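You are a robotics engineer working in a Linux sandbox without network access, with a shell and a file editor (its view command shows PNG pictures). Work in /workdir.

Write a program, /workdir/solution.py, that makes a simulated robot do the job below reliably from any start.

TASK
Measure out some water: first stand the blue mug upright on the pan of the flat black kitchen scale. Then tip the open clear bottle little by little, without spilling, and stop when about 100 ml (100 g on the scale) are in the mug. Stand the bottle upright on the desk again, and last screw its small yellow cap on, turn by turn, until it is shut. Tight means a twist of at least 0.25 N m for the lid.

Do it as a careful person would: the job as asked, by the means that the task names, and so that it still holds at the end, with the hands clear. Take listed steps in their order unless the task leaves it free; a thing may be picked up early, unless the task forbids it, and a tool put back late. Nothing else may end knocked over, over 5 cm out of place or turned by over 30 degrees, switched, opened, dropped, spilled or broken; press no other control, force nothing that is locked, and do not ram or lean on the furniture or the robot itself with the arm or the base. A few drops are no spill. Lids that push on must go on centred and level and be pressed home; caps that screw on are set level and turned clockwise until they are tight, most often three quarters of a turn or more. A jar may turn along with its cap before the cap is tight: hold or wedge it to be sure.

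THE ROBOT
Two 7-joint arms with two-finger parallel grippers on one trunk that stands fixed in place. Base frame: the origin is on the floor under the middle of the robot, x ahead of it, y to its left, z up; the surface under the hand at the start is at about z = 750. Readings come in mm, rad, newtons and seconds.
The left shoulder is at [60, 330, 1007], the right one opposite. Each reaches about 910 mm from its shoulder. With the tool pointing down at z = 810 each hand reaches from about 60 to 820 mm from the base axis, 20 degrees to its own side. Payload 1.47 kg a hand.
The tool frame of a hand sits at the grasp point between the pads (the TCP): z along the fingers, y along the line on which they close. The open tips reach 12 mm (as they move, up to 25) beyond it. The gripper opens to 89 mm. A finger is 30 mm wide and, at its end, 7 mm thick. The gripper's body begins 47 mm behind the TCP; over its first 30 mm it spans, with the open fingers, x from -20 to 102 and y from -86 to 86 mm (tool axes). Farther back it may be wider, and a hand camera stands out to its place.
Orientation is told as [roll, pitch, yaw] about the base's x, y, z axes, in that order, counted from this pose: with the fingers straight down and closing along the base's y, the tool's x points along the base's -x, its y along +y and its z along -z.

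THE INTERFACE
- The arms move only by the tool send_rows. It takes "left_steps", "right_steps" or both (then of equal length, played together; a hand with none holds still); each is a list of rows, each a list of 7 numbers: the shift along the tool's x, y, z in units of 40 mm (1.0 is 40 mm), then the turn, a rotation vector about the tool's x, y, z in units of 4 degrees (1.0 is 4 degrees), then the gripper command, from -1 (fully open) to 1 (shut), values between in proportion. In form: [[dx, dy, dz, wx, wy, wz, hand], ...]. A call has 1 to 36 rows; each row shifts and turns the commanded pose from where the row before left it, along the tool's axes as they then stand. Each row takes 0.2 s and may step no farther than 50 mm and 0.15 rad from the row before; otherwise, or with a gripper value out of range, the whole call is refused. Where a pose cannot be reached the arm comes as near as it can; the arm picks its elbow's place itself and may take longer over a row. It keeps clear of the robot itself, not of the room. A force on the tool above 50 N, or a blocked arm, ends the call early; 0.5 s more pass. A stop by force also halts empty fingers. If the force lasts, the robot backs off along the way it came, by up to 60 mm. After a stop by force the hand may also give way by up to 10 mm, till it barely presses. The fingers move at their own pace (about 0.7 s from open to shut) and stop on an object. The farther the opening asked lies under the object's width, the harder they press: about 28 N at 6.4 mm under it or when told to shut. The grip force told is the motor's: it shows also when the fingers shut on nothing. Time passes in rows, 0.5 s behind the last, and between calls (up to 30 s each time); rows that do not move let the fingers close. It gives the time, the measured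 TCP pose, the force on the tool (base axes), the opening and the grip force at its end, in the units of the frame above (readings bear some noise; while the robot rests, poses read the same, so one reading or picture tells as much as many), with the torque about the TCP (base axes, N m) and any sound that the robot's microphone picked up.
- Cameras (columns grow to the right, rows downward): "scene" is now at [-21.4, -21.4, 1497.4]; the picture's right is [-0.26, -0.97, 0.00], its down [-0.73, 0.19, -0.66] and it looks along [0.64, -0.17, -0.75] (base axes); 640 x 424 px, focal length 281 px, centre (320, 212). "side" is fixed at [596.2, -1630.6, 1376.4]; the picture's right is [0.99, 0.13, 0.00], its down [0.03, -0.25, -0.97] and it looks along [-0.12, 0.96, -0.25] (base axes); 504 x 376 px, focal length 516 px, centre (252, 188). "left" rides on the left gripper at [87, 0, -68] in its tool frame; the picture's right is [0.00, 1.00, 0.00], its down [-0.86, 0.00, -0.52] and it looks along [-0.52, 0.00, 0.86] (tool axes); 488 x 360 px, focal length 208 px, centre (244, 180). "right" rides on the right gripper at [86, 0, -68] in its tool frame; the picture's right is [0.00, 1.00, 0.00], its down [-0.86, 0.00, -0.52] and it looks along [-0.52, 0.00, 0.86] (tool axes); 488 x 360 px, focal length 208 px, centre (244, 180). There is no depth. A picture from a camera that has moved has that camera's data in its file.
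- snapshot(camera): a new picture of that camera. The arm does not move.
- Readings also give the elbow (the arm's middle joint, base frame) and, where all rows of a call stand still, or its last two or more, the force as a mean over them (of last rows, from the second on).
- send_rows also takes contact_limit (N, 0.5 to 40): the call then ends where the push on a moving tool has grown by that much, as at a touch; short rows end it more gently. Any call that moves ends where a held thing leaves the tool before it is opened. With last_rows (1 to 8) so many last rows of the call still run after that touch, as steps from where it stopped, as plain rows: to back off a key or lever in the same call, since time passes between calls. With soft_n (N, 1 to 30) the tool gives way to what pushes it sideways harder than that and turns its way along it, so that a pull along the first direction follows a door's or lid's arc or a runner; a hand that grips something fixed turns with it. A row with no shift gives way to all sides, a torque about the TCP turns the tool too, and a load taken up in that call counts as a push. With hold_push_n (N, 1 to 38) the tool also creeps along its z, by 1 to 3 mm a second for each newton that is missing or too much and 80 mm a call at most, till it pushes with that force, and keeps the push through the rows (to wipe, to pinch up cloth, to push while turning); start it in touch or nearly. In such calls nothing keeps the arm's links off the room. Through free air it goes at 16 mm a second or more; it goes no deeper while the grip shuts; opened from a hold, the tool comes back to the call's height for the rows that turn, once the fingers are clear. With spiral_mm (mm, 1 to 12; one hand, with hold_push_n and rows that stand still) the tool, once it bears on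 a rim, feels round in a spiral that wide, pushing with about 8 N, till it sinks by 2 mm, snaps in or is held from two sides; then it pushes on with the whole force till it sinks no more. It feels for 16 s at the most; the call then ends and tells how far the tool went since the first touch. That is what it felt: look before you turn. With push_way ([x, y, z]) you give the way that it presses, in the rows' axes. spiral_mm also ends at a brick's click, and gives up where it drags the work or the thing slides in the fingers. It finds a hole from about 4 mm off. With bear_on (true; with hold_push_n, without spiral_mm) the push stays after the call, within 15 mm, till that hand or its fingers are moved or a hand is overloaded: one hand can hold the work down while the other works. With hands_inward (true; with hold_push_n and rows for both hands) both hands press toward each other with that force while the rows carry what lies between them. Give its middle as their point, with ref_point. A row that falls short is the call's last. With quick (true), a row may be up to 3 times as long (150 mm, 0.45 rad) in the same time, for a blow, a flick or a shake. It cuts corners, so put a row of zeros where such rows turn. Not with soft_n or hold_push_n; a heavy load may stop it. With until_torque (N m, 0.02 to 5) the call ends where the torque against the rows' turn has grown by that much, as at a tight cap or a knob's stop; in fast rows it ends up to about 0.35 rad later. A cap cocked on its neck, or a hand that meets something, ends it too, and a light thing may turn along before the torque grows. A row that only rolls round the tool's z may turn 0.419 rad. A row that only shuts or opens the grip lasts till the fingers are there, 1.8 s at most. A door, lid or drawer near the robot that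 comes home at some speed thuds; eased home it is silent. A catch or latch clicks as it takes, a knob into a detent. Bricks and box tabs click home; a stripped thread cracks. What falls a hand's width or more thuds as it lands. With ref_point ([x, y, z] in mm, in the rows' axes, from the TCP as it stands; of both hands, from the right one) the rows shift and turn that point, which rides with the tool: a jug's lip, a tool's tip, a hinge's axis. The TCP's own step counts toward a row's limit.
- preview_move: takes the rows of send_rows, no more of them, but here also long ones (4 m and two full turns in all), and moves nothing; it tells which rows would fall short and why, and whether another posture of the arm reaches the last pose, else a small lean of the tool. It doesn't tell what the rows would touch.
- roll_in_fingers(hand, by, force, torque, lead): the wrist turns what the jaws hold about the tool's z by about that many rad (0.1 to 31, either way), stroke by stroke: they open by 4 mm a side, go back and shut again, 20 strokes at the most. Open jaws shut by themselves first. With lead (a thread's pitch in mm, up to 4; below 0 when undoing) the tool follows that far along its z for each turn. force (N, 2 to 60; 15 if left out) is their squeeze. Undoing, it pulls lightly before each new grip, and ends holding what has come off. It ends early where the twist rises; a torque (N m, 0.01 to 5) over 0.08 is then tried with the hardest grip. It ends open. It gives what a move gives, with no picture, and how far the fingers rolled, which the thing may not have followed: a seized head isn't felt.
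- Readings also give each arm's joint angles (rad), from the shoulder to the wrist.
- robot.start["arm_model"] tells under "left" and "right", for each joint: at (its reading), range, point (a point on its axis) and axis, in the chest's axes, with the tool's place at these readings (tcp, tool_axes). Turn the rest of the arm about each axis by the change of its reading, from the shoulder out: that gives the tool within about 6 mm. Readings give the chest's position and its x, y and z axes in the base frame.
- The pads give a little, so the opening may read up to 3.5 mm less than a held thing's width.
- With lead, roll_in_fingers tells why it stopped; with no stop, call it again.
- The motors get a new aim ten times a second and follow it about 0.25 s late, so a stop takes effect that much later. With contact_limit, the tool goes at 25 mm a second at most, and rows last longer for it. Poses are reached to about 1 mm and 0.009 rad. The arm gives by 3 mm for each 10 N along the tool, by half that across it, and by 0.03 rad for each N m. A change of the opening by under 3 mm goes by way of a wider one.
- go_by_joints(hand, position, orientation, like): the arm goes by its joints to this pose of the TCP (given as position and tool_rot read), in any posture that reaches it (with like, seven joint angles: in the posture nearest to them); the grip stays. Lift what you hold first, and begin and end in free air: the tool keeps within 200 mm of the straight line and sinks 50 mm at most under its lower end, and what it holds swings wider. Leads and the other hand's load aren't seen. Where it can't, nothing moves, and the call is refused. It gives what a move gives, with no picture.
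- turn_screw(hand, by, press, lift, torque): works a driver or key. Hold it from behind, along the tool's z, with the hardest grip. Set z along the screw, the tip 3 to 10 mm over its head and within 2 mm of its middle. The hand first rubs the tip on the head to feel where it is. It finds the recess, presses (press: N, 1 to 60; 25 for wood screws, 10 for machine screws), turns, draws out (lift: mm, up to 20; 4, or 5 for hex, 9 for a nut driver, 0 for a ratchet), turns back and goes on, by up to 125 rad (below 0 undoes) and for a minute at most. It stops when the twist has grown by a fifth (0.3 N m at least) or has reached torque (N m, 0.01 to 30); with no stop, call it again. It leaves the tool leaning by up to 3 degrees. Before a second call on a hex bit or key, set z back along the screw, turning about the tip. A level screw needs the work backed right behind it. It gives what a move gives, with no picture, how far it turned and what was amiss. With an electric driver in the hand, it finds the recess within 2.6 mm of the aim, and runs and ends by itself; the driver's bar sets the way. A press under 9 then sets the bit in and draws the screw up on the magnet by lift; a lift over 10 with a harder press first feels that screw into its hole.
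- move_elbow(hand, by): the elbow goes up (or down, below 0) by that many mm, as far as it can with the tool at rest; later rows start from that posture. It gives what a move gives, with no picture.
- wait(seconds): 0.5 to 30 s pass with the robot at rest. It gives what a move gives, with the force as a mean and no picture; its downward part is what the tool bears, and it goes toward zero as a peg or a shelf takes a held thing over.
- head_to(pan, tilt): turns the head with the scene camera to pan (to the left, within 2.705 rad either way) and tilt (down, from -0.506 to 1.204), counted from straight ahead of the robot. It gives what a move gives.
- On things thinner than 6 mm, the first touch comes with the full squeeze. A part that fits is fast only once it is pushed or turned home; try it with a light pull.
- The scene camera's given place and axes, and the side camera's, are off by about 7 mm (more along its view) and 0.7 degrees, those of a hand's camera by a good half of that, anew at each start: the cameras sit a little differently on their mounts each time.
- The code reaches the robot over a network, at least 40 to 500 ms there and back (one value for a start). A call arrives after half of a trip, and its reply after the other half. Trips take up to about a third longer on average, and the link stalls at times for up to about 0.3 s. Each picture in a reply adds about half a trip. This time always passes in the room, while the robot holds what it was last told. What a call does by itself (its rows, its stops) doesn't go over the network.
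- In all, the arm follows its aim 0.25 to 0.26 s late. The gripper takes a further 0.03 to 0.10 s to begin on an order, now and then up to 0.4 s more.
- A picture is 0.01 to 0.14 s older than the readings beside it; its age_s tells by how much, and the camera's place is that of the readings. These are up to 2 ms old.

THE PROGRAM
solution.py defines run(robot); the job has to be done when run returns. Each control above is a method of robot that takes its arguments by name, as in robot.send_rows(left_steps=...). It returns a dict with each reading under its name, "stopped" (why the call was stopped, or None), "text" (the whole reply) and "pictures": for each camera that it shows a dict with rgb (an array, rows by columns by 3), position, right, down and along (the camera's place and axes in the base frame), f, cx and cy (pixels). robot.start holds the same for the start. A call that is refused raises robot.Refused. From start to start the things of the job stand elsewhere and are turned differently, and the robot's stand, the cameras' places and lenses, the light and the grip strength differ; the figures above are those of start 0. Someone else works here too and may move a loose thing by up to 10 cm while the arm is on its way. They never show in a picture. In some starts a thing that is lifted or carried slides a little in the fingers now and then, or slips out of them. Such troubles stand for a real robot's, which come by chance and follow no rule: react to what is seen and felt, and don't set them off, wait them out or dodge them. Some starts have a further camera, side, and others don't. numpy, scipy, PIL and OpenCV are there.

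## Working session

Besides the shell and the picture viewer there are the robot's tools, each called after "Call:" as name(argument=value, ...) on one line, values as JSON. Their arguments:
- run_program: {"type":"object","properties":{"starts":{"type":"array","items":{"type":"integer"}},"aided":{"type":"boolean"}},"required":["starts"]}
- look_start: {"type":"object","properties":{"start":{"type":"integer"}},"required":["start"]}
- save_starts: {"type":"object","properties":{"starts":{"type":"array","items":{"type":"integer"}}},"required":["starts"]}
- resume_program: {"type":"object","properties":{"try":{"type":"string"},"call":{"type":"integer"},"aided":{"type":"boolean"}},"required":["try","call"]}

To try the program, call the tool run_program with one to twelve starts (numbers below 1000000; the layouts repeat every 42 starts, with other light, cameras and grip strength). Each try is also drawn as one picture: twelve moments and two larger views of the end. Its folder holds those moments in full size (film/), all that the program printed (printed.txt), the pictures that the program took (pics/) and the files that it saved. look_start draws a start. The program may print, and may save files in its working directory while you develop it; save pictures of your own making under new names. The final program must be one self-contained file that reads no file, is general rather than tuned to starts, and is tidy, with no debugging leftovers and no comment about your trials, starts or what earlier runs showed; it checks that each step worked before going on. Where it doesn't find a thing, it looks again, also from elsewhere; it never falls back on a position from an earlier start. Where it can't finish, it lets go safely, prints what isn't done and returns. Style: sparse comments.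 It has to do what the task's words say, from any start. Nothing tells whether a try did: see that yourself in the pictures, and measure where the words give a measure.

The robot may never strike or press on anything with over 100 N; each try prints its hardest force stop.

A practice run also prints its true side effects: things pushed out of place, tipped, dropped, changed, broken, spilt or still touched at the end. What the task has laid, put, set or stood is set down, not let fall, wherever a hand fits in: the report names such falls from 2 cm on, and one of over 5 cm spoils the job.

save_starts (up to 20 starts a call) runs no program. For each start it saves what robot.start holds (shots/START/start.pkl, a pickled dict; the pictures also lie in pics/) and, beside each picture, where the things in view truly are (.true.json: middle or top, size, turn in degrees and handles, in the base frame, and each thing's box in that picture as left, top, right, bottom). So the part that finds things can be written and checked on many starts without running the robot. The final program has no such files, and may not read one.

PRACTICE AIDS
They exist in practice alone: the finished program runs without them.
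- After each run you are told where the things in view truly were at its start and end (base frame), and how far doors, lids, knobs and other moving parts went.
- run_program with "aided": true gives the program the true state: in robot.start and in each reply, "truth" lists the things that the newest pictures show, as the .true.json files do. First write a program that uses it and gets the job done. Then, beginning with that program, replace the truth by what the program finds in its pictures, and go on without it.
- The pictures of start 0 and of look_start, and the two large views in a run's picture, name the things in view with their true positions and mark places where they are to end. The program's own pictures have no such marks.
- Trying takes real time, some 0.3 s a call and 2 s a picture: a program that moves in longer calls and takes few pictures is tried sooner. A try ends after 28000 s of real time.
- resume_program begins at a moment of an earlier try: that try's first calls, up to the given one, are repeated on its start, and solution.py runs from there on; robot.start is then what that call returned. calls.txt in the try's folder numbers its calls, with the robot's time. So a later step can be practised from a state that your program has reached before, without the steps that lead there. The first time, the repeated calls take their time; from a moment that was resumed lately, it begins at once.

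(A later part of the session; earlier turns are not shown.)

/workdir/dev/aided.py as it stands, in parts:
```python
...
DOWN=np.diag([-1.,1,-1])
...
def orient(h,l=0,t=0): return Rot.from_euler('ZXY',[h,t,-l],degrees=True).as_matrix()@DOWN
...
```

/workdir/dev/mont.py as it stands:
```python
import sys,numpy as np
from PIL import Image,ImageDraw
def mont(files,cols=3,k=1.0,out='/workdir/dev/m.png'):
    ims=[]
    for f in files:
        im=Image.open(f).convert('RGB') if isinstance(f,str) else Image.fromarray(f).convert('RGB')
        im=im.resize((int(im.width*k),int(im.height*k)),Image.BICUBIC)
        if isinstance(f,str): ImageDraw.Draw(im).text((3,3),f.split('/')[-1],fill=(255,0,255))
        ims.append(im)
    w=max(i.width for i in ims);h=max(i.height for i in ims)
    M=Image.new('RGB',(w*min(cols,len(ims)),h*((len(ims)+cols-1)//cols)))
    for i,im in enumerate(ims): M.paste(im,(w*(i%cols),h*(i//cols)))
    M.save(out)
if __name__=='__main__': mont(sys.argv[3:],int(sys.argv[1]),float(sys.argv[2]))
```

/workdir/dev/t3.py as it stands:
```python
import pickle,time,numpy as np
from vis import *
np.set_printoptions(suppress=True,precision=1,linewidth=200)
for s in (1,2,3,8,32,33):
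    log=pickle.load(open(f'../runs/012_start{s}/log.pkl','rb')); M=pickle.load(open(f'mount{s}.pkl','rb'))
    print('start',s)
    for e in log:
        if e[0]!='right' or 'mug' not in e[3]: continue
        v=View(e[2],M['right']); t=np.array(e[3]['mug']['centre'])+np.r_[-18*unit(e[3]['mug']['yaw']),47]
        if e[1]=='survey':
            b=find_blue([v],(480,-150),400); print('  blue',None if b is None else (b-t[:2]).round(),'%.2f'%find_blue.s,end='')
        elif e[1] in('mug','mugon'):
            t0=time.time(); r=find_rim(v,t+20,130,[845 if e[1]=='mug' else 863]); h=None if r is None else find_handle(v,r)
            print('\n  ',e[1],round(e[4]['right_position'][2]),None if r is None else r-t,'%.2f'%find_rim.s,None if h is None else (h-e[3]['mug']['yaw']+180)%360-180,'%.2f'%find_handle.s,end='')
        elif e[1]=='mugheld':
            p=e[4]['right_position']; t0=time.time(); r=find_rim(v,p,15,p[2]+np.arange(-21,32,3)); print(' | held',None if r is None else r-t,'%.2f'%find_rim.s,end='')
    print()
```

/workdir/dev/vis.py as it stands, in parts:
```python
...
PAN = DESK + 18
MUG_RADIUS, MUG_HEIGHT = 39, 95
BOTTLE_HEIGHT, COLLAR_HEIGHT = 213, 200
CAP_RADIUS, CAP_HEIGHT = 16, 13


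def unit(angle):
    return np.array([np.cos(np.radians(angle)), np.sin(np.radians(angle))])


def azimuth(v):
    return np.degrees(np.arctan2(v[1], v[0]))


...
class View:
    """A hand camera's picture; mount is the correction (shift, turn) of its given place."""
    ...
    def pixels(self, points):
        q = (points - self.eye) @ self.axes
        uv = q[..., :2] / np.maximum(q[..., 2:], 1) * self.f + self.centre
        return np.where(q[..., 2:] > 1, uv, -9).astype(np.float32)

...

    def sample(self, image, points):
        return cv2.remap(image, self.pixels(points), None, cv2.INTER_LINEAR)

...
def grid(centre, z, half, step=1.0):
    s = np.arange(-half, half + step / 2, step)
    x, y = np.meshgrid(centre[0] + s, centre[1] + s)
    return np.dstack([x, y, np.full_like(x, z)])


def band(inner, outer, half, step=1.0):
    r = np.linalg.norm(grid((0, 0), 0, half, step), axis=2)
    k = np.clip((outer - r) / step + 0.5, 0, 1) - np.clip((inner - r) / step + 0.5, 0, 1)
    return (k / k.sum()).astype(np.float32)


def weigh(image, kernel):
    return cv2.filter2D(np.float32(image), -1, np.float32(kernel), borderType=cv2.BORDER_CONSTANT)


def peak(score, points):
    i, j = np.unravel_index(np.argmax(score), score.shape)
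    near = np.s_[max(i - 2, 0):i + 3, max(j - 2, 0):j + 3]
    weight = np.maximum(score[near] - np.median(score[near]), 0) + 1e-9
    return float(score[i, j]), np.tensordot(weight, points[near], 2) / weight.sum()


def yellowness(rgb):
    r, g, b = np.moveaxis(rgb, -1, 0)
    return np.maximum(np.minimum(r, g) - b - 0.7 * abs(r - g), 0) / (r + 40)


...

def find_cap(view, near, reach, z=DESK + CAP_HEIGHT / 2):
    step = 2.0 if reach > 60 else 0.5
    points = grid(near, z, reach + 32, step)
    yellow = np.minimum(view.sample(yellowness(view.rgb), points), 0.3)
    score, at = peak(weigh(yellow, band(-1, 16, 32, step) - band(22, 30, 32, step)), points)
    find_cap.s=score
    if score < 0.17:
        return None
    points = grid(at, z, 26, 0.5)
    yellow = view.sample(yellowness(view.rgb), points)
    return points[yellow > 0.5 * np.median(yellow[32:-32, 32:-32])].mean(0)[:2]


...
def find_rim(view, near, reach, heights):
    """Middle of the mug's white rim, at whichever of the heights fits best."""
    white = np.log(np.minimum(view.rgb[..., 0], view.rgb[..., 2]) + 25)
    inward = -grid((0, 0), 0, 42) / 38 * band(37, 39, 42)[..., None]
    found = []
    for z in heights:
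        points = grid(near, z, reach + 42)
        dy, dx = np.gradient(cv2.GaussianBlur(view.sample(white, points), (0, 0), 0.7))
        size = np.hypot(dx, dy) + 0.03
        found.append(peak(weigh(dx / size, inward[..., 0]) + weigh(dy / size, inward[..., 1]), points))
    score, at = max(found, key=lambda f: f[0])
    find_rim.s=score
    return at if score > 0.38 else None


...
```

View /workdir/dev/m.png

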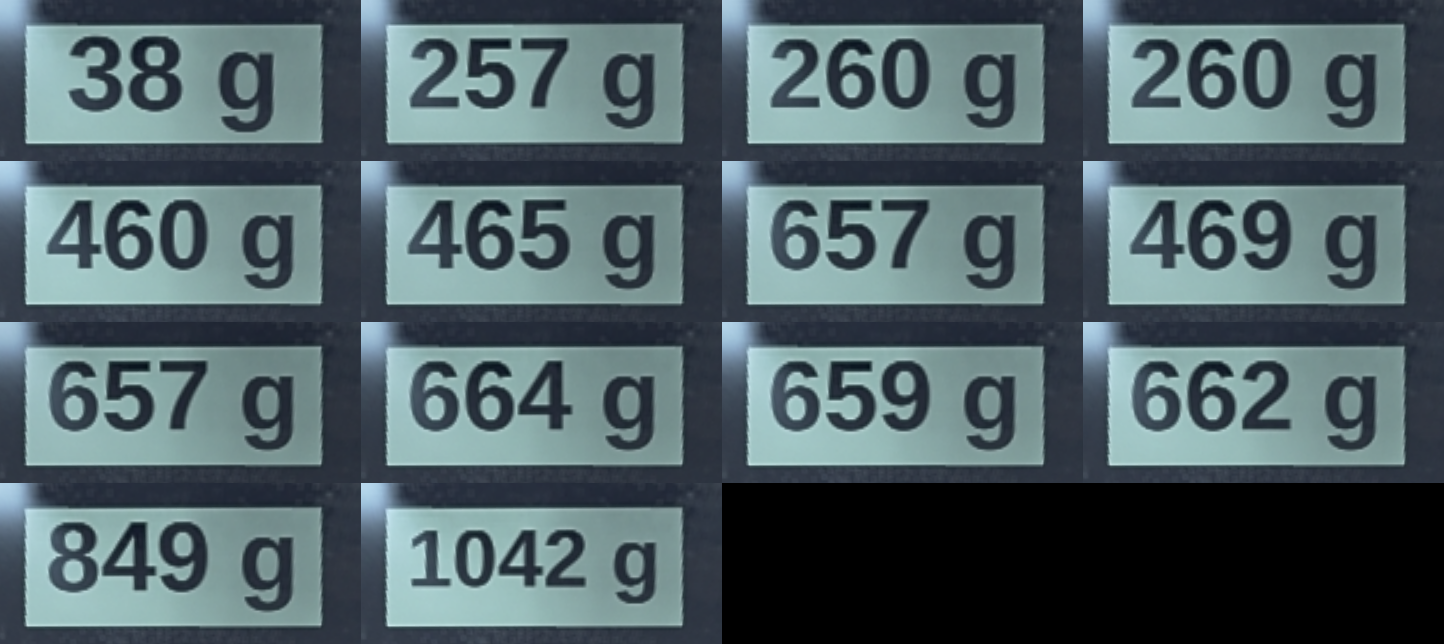

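```bash
cd /workdir/dev; cat > mkfont.py <<'E'
import pickle,time,numpy as np
from vis import *
from mont import mont
from scipy import ndimage as ni
log=pickle.load(open('../runs/013_start0/log.pkl','rb')); m=pickle.load(open('mount0.pkl','rb'))['left']
vals='38 257 260 260 460 465 657 469 657 664 659 662 849 1042'.split()
G={}
for e,val in zip([e for e in log if e[1]=='lcd'],vals):
    v=View(e[2],m); u,w=np.meshgrid(np.arange(-36,36.01,.1),np.arange(-16,16.01,.1))
    g=v.sample(v.rgb,np.dstack([394-w,-70-u,0*u+768.5]))[...,1]
    dx=np.gradient(g[150:270].mean(0)); dy=np.gradient(g[:,200:600].mean(1))
    x0,x1=dx[:75].argmax(),620+dx[620:].argmin(); y0,y1=dy[:65].argmax(),275+dy[275:].argmin()
    def S(U,W): return ni.map_coordinates(g,[y0+(W+12)/24*(y1-y0),x0+(U+30)/60*(x1-x0)],order=1)
    U,W=np.meshgrid(np.arange(-29,29.01,.1),np.arange(-11,11.01,.1)); p=S(U,W)
    bg=ni.gaussian_filter(ni.grey_closing(p,55),25); ink=(p<0.5*bg+25)
    lab,n=ni.label(ink); bx=sorted(ni.find_objects(lab),key=lambda b:b[1].start)
    print(val,(x1-x0,y1-y0),[(round(b[1].start/10-29,1),round(b[1].stop/10-29.1,1),round(b[0].start/10-11,1),round(b[0].stop/10-11.1,1)) for b in bx])
    adv,top={2:(11.65,-9.7),3:(11.1,-9.3),4:(9.1,-7.5)}[len(val)]; k=adv/10
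    left=-(len(val)*10+16)/2
    for i,c in enumerate(val+'g'):
        wd=11 if c=='g' else 10; o=left+10*i+(5 if c=='g' else 0)
        a,b=np.meshgrid((np.arange(wd*8)+.5)/8,(np.arange(17*8)+.5)/8)
        t=ni.map_coordinates(ink*1.,[(top+b*k+11)*10,((o+a)*k+29)*10],order=1)
        G.setdefault(c,[]).append(t.reshape(17,8,wd,8).mean((1,3)))
F=np.hstack([np.mean(G[c],0) for c in '0123456789g'])
txt='\n'.join(''.join(' .+*#'[int(round(x*4))] for x in r).rstrip() for r in F)
print(txt); open('font.txt','w').write(txt)
E
python mkfont.py | sed 's/np.int64//g' | sed -n '1,3p;13,40p'
```

```text
38 ((592), (236)) [(-21.2, -10.5, -9.8, 5.4), (-9.1, 1.5, -9.8, 5.4), (9.1, 20.1, -6.5, 9.6)]
257 ((592), (236)) [(-25.2, -15.5, -9.0, 4.8), (-14.0, -4.1, -9.1, 5.0), (-2.7, 6.7, -9.1, 4.9), (13.9, 24.1, -6.0, 9.1)]
260 ((592), (235)) [(-25.1, -15.4, -9.1, 4.6), (-13.9, -4.2, -9.2, 5.0), (-2.7, 6.8, -9.2, 5.0), (14.0, 24.1, -6.0, 8.9)]
849 ((592), (236)) [(-25.2, -15.4, -9.0, 5.1), (-14.4, -3.6, -9.1, 4.7), (-2.8, 6.9, -9.1, 5.0), (14.0, 24.1, -5.9, 9.0)]
1042 ((592), (235)) [(-24.8, -17.1, -7.4, 3.8), (-15.9, -8.1, -7.5, 4.0), (-7.2, 1.7, -7.5, 3.9), (2.3, 10.3, -7.6, 3.9), (16.2, 24.5, -4.9, 7.3)]
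  +###*.     *##.     +###*.   .####*.       *#*   ***####+   .*##*.  +########  .*###*+    +*##*
 +######   .####.    *######. .###*###.     *###   #######*  .######. +########  *##**##+  *######
 ##+  ##+  #*+##+   .##+ .##* *#*  .##+    .####   ##+       *#*..##*       *#* .##.  *#* .##+ .##+
.##.  *#*  +  ##.   .+*   *## .+.   ##*    *#+##  .##.      .##.           .##. +##   *## +##   *#*   *###+*#*
+##   +##    .##.         *#*      .##+   +#+.##  .##++++   .##  +.        *#+  .##.  *#* +##   +##  *##**###*
+##   +##.    ##.        +##.    *###+   .#* .##  .#######. +##*###*      +##    +##*##*  +##.  *##. ##*  .##*
+##   +##.    ##+       *##+     ###*.   *#. .##  .##*++### +###++##*     ##+    .*####+  .###+*###..##+   ##*
+##   +##    .##.      *##+      ..*##+ +#+  .##   ..   +##.+##.  +##    +##    .##+ .*#*  +####*##.+##.   *#*
+##   +##    .##.     *##.          *## ##***###*+      .##++##   +##.   ##*    *##   +##.   .. +## +##.   *#*
.##.  *#*     ##.    *##.     *#+   *## #########*.++   +##..##.  +##   .##+    *#*   +##. ..   *#* .##+   ##*
 *#*..##+  ...##+.. .##*..... ###..+##*      .##  +##+ .###  *#* .*#*   +##.    +##.  *## .##+.+##+  ###..*##*
 .#####*  .########.+########..#######.      .##   *######.  .######.   +##      ###*###+  *#####*   .####*##*
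  .+**+    ..++++++ .++++++++  .*###*.       .++    +*##+.    .+##+.    +*+       +*##*.    +*#*+     .+++ *#*
                                                                                                     ...   ##+
                                                                                                     *##..+##.
                                                                                                     .*#####+
                                                                                                       .++.
```

```bash
cd /workdir/dev; python - <<'E'
s=open('vis.py').read()
font=open('font.txt').read()
s=s.replace('''CAP_RADIUS, CAP_HEIGHT = 16, 13
''','''CAP_RADIUS, CAP_HEIGHT = 16, 13

# The display's type: ten columns a digit, then the unit.
FONT = np.array([[' .+*#'.index(c) / 4 for c in row.ljust(111)] for row in """\\
'''+font+'''
""".splitlines()], np.float32)
''')
s=s.replace('''        size = np.hypot(dx, dy) + 0.03
        found.append(peak(weigh(dx / size, inward[..., 0]) + weigh(dy / size, inward[..., 1]), points))
''','''        size = np.hypot(dx, dy) + 0.03
        score = weigh(dx / size, inward[..., 0]) + weigh(dy / size, inward[..., 1])
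        found.append(peak(score[42:-42, 42:-42], points[42:-42, 42:-42]))
''').replace("view.sample(white, points), (0, 0)","view.sample(white, points, cv2.BORDER_REPLICATE), (0, 0)").replace('''    def sample(self, image, points):
        return cv2.remap(image, self.pixels(points), None, cv2.INTER_LINEAR)''','''    def sample(self, image, points, border=cv2.BORDER_CONSTANT):
        return cv2.remap(image, self.pixels(points), None, cv2.INTER_LINEAR, borderMode=border)''')
s+='''

def draw_display(digits, blur):
    """The display as it would look, at 0.55 mm a pixel; None stands for any digit."""
    glyphs = np.hsplit(FONT[:, :100], 10)
    ink = np.hstack([np.mean(glyphs, 0) if d is None else glyphs[d] for d in digits]
                    + [0 * FONT[:, :5], FONT[:, 100:]])
    size = min(2.12, 93 / ink.shape[1])
    place = np.array([[size, 0, 60 - size * (ink.shape[1] - 1) / 2], [0, size, 28 - size * 7.85]])
    face = np.zeros((57, 121), np.float32)
    face[7:50, 6:115] = 1
    return cv2.GaussianBlur(face - cv2.warpAffine(ink, place, (121, 57)), (0, 0), blur)


def read_display(view, middle, turn):
    """The number of grams shown, or None."""
    down, right = 0.55 * np.mgrid[-38:39, -70:71][..., None]
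    points = np.r_[middle, PAN] - down * np.r_[unit(turn), 0] - right * np.r_[unit(turn + 90), 0]
    patch = view.sample(view.rgb[..., 1], points)
    fit, digits = max(match_digits(patch, count) for count in (1, 2, 3))
    read_display.s=fit
    return int(''.join(map(str, digits))) if fit > 0.9 else None


def match_digits(patch, count):
    def detail(image):
        d = (image - cv2.GaussianBlur(image, (0, 0), 6))[9:46, 10:111].ravel()
        return (d - d.mean()) / (np.linalg.norm(d - d.mean()) + 1e-6)

    digits, blur = [None] * count, 1.8
    x, y = cv2.minMaxLoc(cv2.matchTemplate(patch, draw_display(digits, blur), cv2.TM_CCOEFF_NORMED))[3]
    warp = np.float32([[1, 0, x], [0, 1, y]])
    for _ in range(2):
        try:
            warp = cv2.findTransformECC(draw_display(digits, blur), patch, warp, cv2.MOTION_AFFINE,
                                        (cv2.TERM_CRITERIA_COUNT, 12, 0), None, 3)[1]
        except cv2.error:
            return 0, []
        seen = detail(cv2.warpAffine(patch, warp, (121, 57), flags=cv2.INTER_LINEAR | cv2.WARP_INVERSE_MAP))
        for i in range(count):
            digits[i] = max(range(10), key=lambda d: seen @ detail(draw_display(digits[:i] + [d] + digits[i + 1:], blur)))
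        fit, blur = max((seen @ detail(draw_display(digits, b)), b) for b in (0.8, 1.3, 1.8, 2.4, 3.0))
    return fit, digits
'''
open('vis.py','w').write(s)
E
cat > t5.py <<'E'
import pickle,time,numpy as np
from vis import *
log=pickle.load(open('../runs/009_start0/log.pkl','rb')); m=pickle.load(open('mount0.pkl','rb'))['left']
want=[300]*37+[309,313,319,322,326,329,330,335,338,348,354,358,359,369,380,381,383,384,386,387,396,401,410,419,420,423,425,430,433,439,442,450,458,458,463,461,461]
P=[x for e in log if e[0]=='left' for x in e if isinstance(x,dict) and 'rgb' in x]
if not P: P=[e[1]['pictures']['left'] for e in log if e[0]=='left']
print(len(P),len(want))
for bl,no in ((0,0),(0.9,4),(1.3,5),(1.7,5)):
    bad=[];S=[];t=time.time()
    for p,w in list(zip(P[::-1],want[::-1]))[:42]:
        q=dict(p); 
        if bl: q['rgb']=cv2.GaussianBlur(p['rgb'].astype(np.float32),(0,0),bl)+np.random.randn(360,488,3)*no
        r=read_display(View(q,m),(395,-69),0); S.append(read_display.s)
        if r!=w: bad.append((w,r))
    print(bl,no,np.percentile(S,[0,50,100]).round(3),bad[:8],len(bad),(time.time()-t)/42)
for s in (1,2,33):
    log=pickle.load(open(f'../runs/012_start{s}/log.pkl','rb')); M=pickle.load(open(f'mount{s}.pkl','rb'))
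    lcd=np.array(log[-1][3]['kitchen scale']['centre'][:2])-[86,0]
    print(s,*['%s:%s/%.2f'%(e[1][0],read_display(View(e[2],M[e[0]]),lcd,0),read_display.s) for e in log if e[1] in('survey','pour','neck')])
E
python t5.py; python t3.py | grep -v blue | cut -c1-190 | grep -E "87[0-9] "
```

```text
74 74
0 0 [0.947 0.954 0.966] [] 0 0.053584655125935875
0.9 4 [0.954 0.963 0.971] [] 0 0.06707244259970528
1.3 5 [0.915 0.927 0.945] [] 0 0.06736910910833449
1.7 5 [0.818 0.85  0.887] [(461, None), (461, None), (463, None), (458, None), (458, None), (450, None), (442, None), (439, None)] 42 0.06751613389878046
1 s:0/0.95 s:0/0.96 s:0/0.97 s:0/0.97 s:0/0.98 s:0/0.97 s:300/0.96 s:300/0.94 s:300/0.96 s:300/0.92 p:300/0.95 p:300/0.96 p:300/0.96 p:300/0.96 p:300/0.96 p:300/0.96 p:300/0.96 p:302/0.96 p:318/0.96 p:336/0.95 p:352/0.96 p:371/0.96 p:391/0.96 p:392/0.96 n:392/0.96
2 s:0/0.97 s:0/0.97 s:0/0.97 s:0/0.96 s:None/0.69 s:0/0.97 s:300/0.95 s:300/0.97 s:None/0.00 s:None/0.87 p:None/0.51 p:None/0.68 p:None/0.74 p:None/0.81 p:300/0.94 p:300/0.91 p:300/0.92 p:300/0.95 p:None/0.88 p:328/0.94 p:352/0.91 p:369/0.90 p:None/0.87 p:None/0.64
33 s:0/0.96 s:0/0.96 s:0/0.98 s:None/0.83 s:None/0.54 s:0/0.97 s:300/0.96 s:300/0.95 s:None/0.00 s:300/0.93 p:None/0.45 p:None/0.65 p:None/0.83 p:None/0.74 p:None/0.61 p:None/0.71 p:None/0.81 p:None/0.64 p:None/0.83 p:None/0.65 p:None/0.84 p:None/0.70 p:None/0.62 p:None/0.61 n:390/0.96
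   mug 876 [-0.5 -1.1  1. ] 0.55 1.0 0.70 | held [-1.1  5.8  3.6] 0.39 | held [-0.4  5.5  3.2] 0.49 | held [5.1 1.2 3.7] 0.40 | held [5.4 0.8 2.8] 0.58
   mug 875 [-0.9  0.5  1. ] 0.55 0.0 0.78 | held [-0.3 -1.1  2. ] 0.63 | held [ 0.9 -1.   1.7] 0.63 | held [-0.2  0.   2. ] 0.58 | held [-0.4 -0.6  1.3] 0.59
   mug 874 [0.1 0.9 1. ] 0.40 0.0 0.86 | held [ 1.1 -2.2  1.9] 0.42 | held [ 3.2 -3.2  4.1] 0.48 | held [-0.2 -2.3  1.8] 0.41 | held [ 4.7 -4.   4. ] 0.43
   mug 875 None 0.30 None 0.92 | held [ 5.  -1.3  5.1] 0.56 | held [ 1.7 -0.5  2.8] 0.75
   mug 876 [-0.1  0.5  1. ] 0.67 1.0 0.76 | held [ 2.9 -1.4  3.9] 0.44 | held [ 3.3 -2.1  2.9] 0.54 | held [ 4.3 -0.9  3.3] 0.44 | held [ 4.  -1.2  3. ] 0.39
   mug 876 [-0.8  0.2  1. ] 0.71 None 0.00
   mug 874 [-1.4 -0.   1. ] 0.55 0.0 0.74 | held [2.1 1.6 3.5] 0.49 | held [2.5 2.4 3.5] 0.42 | held [2.8 1.2 3.1] 0.50 | held [3.5 1.4 2.6] 0.49
```

```bash
cd /workdir/dev; python - <<'E'
s=open('vis.py').read()
s=s.replace("/ 38 * band(37, 39, 42)","/ MUG_RADIUS * band(37.7, 40, 42)").replace("(0, 0), 0.7))","(0, 0), 0.9))")
s=s.replace('def find_cap(','''def find_held_collar(view, near, axes):
    """The collar of a bottle with these axes, sought in the plane midway between the jaws."""
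    points = near + grid((0, 0), 0, 30)[..., :2] @ axes[:, ::2].T
    yellow = np.sqrt(np.minimum(yellowness(view.rgb), 0.3))
    ring = [view.sample(yellow, points + 15 * axes[:, :2] @ unit(a)) for a in range(0, 360, 10)]
    score, at = peak(np.mean(ring, 0), points)
    find_held_collar.s=score
    return at if score > 0.2 else None


def find_label(view, foot, axes):
    """How far the label's green borders lie below their place on a bottle with this foot."""
    facing = azimuth((view.eye - foot) @ axes)
    angle, height = np.meshgrid(facing + np.arange(-36, 37, 3), np.arange(-10.0, 135))
    points = foot + np.dstack([*(32 * unit(angle)), height]) @ axes.T
    r, g, b = np.moveaxis(view.sample(view.rgb, points), -1, 0)
    green = np.clip(np.minimum(g - r, 2 * (g - b) + 10) / (g + 30), 0, 0.2).mean(1)
    borders = np.repeat([-1 / 4, 1 / 3, 0, 1 / 2, -1 / 4], [4, 3, 48, 2, 4])
    score = np.correlate(green, borders)
    find_label.s=score.max()
    return 63 - score.argmax() if score.max() > 0.06 else None


def find_cap(''')
open('vis.py','w').write(s)
E
cat > t6.py <<'E'
import pickle,time,numpy as np
from vis import *
from aided import orient,DOWN
np.set_printoptions(suppress=True,precision=1,linewidth=200)
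for s in (1,2,3,33):
    log=pickle.load(open(f'../runs/012_start{s}/log.pkl','rb')); M=pickle.load(open(f'mount{s}.pkl','rb')); print('\n',s); n=0
    for e in log:
        if e[1] not in('bheld','pour','watchheld','capheld','capon'): continue
        v=View(e[2],M[e[0]]); p=np.array(e[4]['right_position']); A=Rotation.from_euler('xyz',e[4]['right_tool_rot']).as_matrix()@DOWN@orient(0,68).T
        if e[1]=='bheld': print('L',find_label(v,p-100*A[:,2],A),'%.2f'%find_label.s,end='; ')
        elif e[1][0]=='c':
            p=np.array(e[4]['left_position']); c=find_cap(v,p,20,p[2]-21.5); print('cap',None if c is None else c-p[:2],'%.2f'%find_cap.s,end='; ')
        else:
            n+=1
            if n%3!=1: continue
            c=find_held_collar(v,p+100*A[:,2],A); print('C',None if c is None else (c-p)@A,'%.2f'%find_held_collar.s,end='; ')
E
python t6.py; echo; python t3.py | grep -v blue | cut -c1-190 | grep -E "87[0-9] |92[01] "; grep -E "^ r|^ l" ../runs/012_start1/printed.txt | cut -c1-120 | awk 'NR<3||(NR>13&&NR<17)'
```

```text
 1
L 44 0.13; L 44 0.12; C [ 3.3 -0.  97.9] 0.33; L 44 0.14; L 0 0.13; C [ 1.5  0.  98.9] 0.49; C [  1.2  -0.  100.2] 0.50; C [  1.6   0.  100.7] 0.43; C [  0.9   0.  100.8] 0.39; L 0 0.15; L 44 0.12; L 44 0.12; L -4 0.11; cap [-1.5  0.8] 0.25; cap [-1.4  0.2] 0.23; cap [-0.9  0.2] 0.22; cap [-1.9  1.1] 0.22; cap [0.1 1. ] 0.21; cap [-0.7  0.9] 0.22; 
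 2
L -7 0.11; L -7 0.11; C [-1.7  0.  98.1] 0.42; L -7 0.12; L -5 0.13; C [ 0.6  0.  97.1] 0.54; C [ 1.   0.  98.9] 0.50; C [ 0.6  0.  99. ] 0.43; C [ 0.5  0.  98.9] 0.38; L -5 0.16; 
 3
L -6 0.15; L -7 0.15; C [-0.1  0.  98.9] 0.35; L -6 0.17; L -7 0.17; 
 33
L 44 0.11; L 44 0.09; C [-0.7 -0.  97.5] 0.40; L 44 0.10; L -2 0.12; C [ 0.6  0.  97.9] 0.53; C [-0.1  0.  99. ] 0.43; C [ 0.2  0.  98.9] 0.37; C [ 0.   0.  98.3] 0.33; L -1 0.11; L -5 0.17; L -5 0.16; L -4 0.15; cap [-2.2 -1. ] 0.20; cap [-2.3 -0.3] 0.19; cap [-2.1 -0.9] 0.21; cap [-3.6  0.6] 0.23; cap [-2.3  0.9] 0.23; cap [-3.2  1.6] 0.22; 
   mug 920 [-1.2 -0.3  1. ] 0.75 0.0 0.93
   mug 876 [-0.5 -1.5  1. ] 0.72 0.0 0.70 | held [-1.3  5.8  3.6] 0.46 | held [-0.5  5.5  3.2] 0.46 | held [5.1 1.  3.7] 0.42 | held [5.4 0.6 2.8] 0.53
   mugon 921 [-0.8  0.4  1. ] 0.78 0.0 0.60
   mug 921 [-2.5  5.7  1. ] 0.58 None 0.00
   mug 921 [-1.  1.  1.] 0.79 0.0 0.88
   mug 875 [-0.8  0.8  1. ] 0.71 0.0 0.78 | held [-0.5 -0.8  2. ] 0.62 | held [ 0.9 -0.8  1.7] 0.61 | held [-0.1  0.1  2. ] 0.63 | held [-0.4 -0.6  1.3] 0.62
   mug 921 [0.6 0.9 1. ] 0.78 0.0 0.92
   mug 874 [0.1 1.  1. ] 0.75 0.0 0.86 | held [ 1.3 -2.2  1.9] 0.43 | held [ 3.5 -2.4  4.1] 0.47 | held [ 3.5 -3.4  4.8] 0.40 | held [ 5.1 -3.3  4. ] 0.42
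   mugon 920 [0.4 0.2 1. ] 0.75 1.0 0.57
   mug 921 [0.6 0.7 1. ] 0.69 0.0 0.92
   mug 875 [-0.3  1.6  1. ] 0.65 0.0 0.89 | held [ 3.6 -1.1  5.1] 0.46 | held [ 1.7 -0.2  2.8] 0.76
   mug 920 [-0.1  1.2  1. ] 0.82 1.0 0.92
   mug 876 [-0.1  0.7  1. ] 0.79 1.0 0.76 | held [-1.3  1.2  0.9] 0.47 | held [-1.   1.2 -0.1] 0.54 | held [-0.2  1.9  0.3] 0.43 | held [ 4.2 -0.   3. ] 0.41
   mugon 920 [0.5 1.1 1. ] 0.77 0.0 0.57
   mug 920 [-1.3  0.2  1. ] 0.69 0.0 0.91
   mug 876 [-0.8  0.2  1. ] 0.76 None 0.00
   mug 921 [-1.2  0.2  1. ] 0.72 0.0 0.91
   mug 874 [-1.8  0.2  1. ] 0.66 0.0 0.74 | held [1.4 0.7 3.5] 0.45 | held [2.3 0.7 3.5] 0.42 | held [2.5 1.2 3.1] 0.44 | held [3.  1.4 2.6] 0.43
   mugon 920 [-0.4  0.7  1. ] 0.80 1.0 0.65
 l 2.2 [380.8, 341.4, 1129.6] F [1.0, 0.0, 0.5] o 88.7 0.0 q [ 0.64 -0.58 -0.45  2.04 -0.24  1.64 -2.55]
 r 4.8 [469.2, -119.6, 1029.7] F [0.3, -0.7, -0.8] o 88.9 0.0 q [ 1.06 -0.02 -0.61  1.87  0.05  1.35 -2.36]
 r 46.5 [548.0, -119.6, 1018.1] F [-0.8, -0.6, 0.0] o 88.8 0.0 q [ 0.6   0.19 -0.21  1.67  0.04  1.29  0.2 ]
 r 51.7 [358.9, -221.3, 1051.6] F [0.3, 0.3, -0.7] o 88.8 0.1 q [ 0.78 -0.59 -0.33  2.3  -0.18  1.41 -2.26]
 l 53.9 [470.8, 146.2, 1029.1] F [-0.2, 0.2, 1.0] o 88.7 0.1 q [ 0.82 -0.04 -0.41  1.89  0.03  1.36 -2.57]
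```

```bash
cd /workdir/dev; python - <<'E'
s=open('vis.py').read()
a=s.index('def find_label'); b=s.index('def find_cap(')
s=s[:a]+'''def find_label(view, foot, axes):
    """Height of the label's green lower border on a bottle with this foot and these axes."""
    facing = azimuth((view.eye - foot) @ axes)
    angle, height = np.meshgrid(facing + np.arange(-36, 37, 3), np.arange(100.0))
    points = foot + np.dstack([*(32 * unit(angle)), height]) @ axes.T
    r, g, b = np.moveaxis(view.sample(view.rgb, points), -1, 0)
    green = np.percentile(np.minimum(g - r, 2 * (g - b) + 10) / (g + 30), 35, axis=1)
    find_label.s=green
    return int(np.argmax(green > 0.6 * green.max())) if green.max() > 0.1 else None


'''+s[b:]
s=s.replace("return at if score > 0.38 else None","return at if score > 0.35 else None")
open('vis.py','w').write(s)
s=open('t6.py').read().replace("'%.2f'%find_label.s","'%.2f %.2f'%(find_label.s.max(),find_label.s[:52].max())").replace("'pour','watchheld','capheld','capon'","")
open('t6.py','w').write(s)
E
python t6.py
```

```text
 1
L 63 0.27 0.02; L 63 0.28 0.03; L 63 0.30 0.00; L 63 0.34 0.00; L 63 0.34 0.00; L 63 0.28 0.01; L 63 0.27 0.00; L 64 0.27 0.00; 
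 2
L 64 0.23 0.01; L 64 0.24 0.01; L 64 0.27 0.02; L 64 0.29 0.01; L 64 0.31 0.01; 
 3
L 64 0.24 -0.03; L 64 0.24 -0.03; L 63 0.26 -0.00; L 64 0.30 -0.03; 
 33
L 63 0.28 0.00; L 63 0.28 0.00; L 63 0.29 0.07; L 63 0.31 -0.00; L 62 0.29 0.01; L 63 0.28 0.05; L 63 0.27 0.05; L 61 0.26 0.04; 
```

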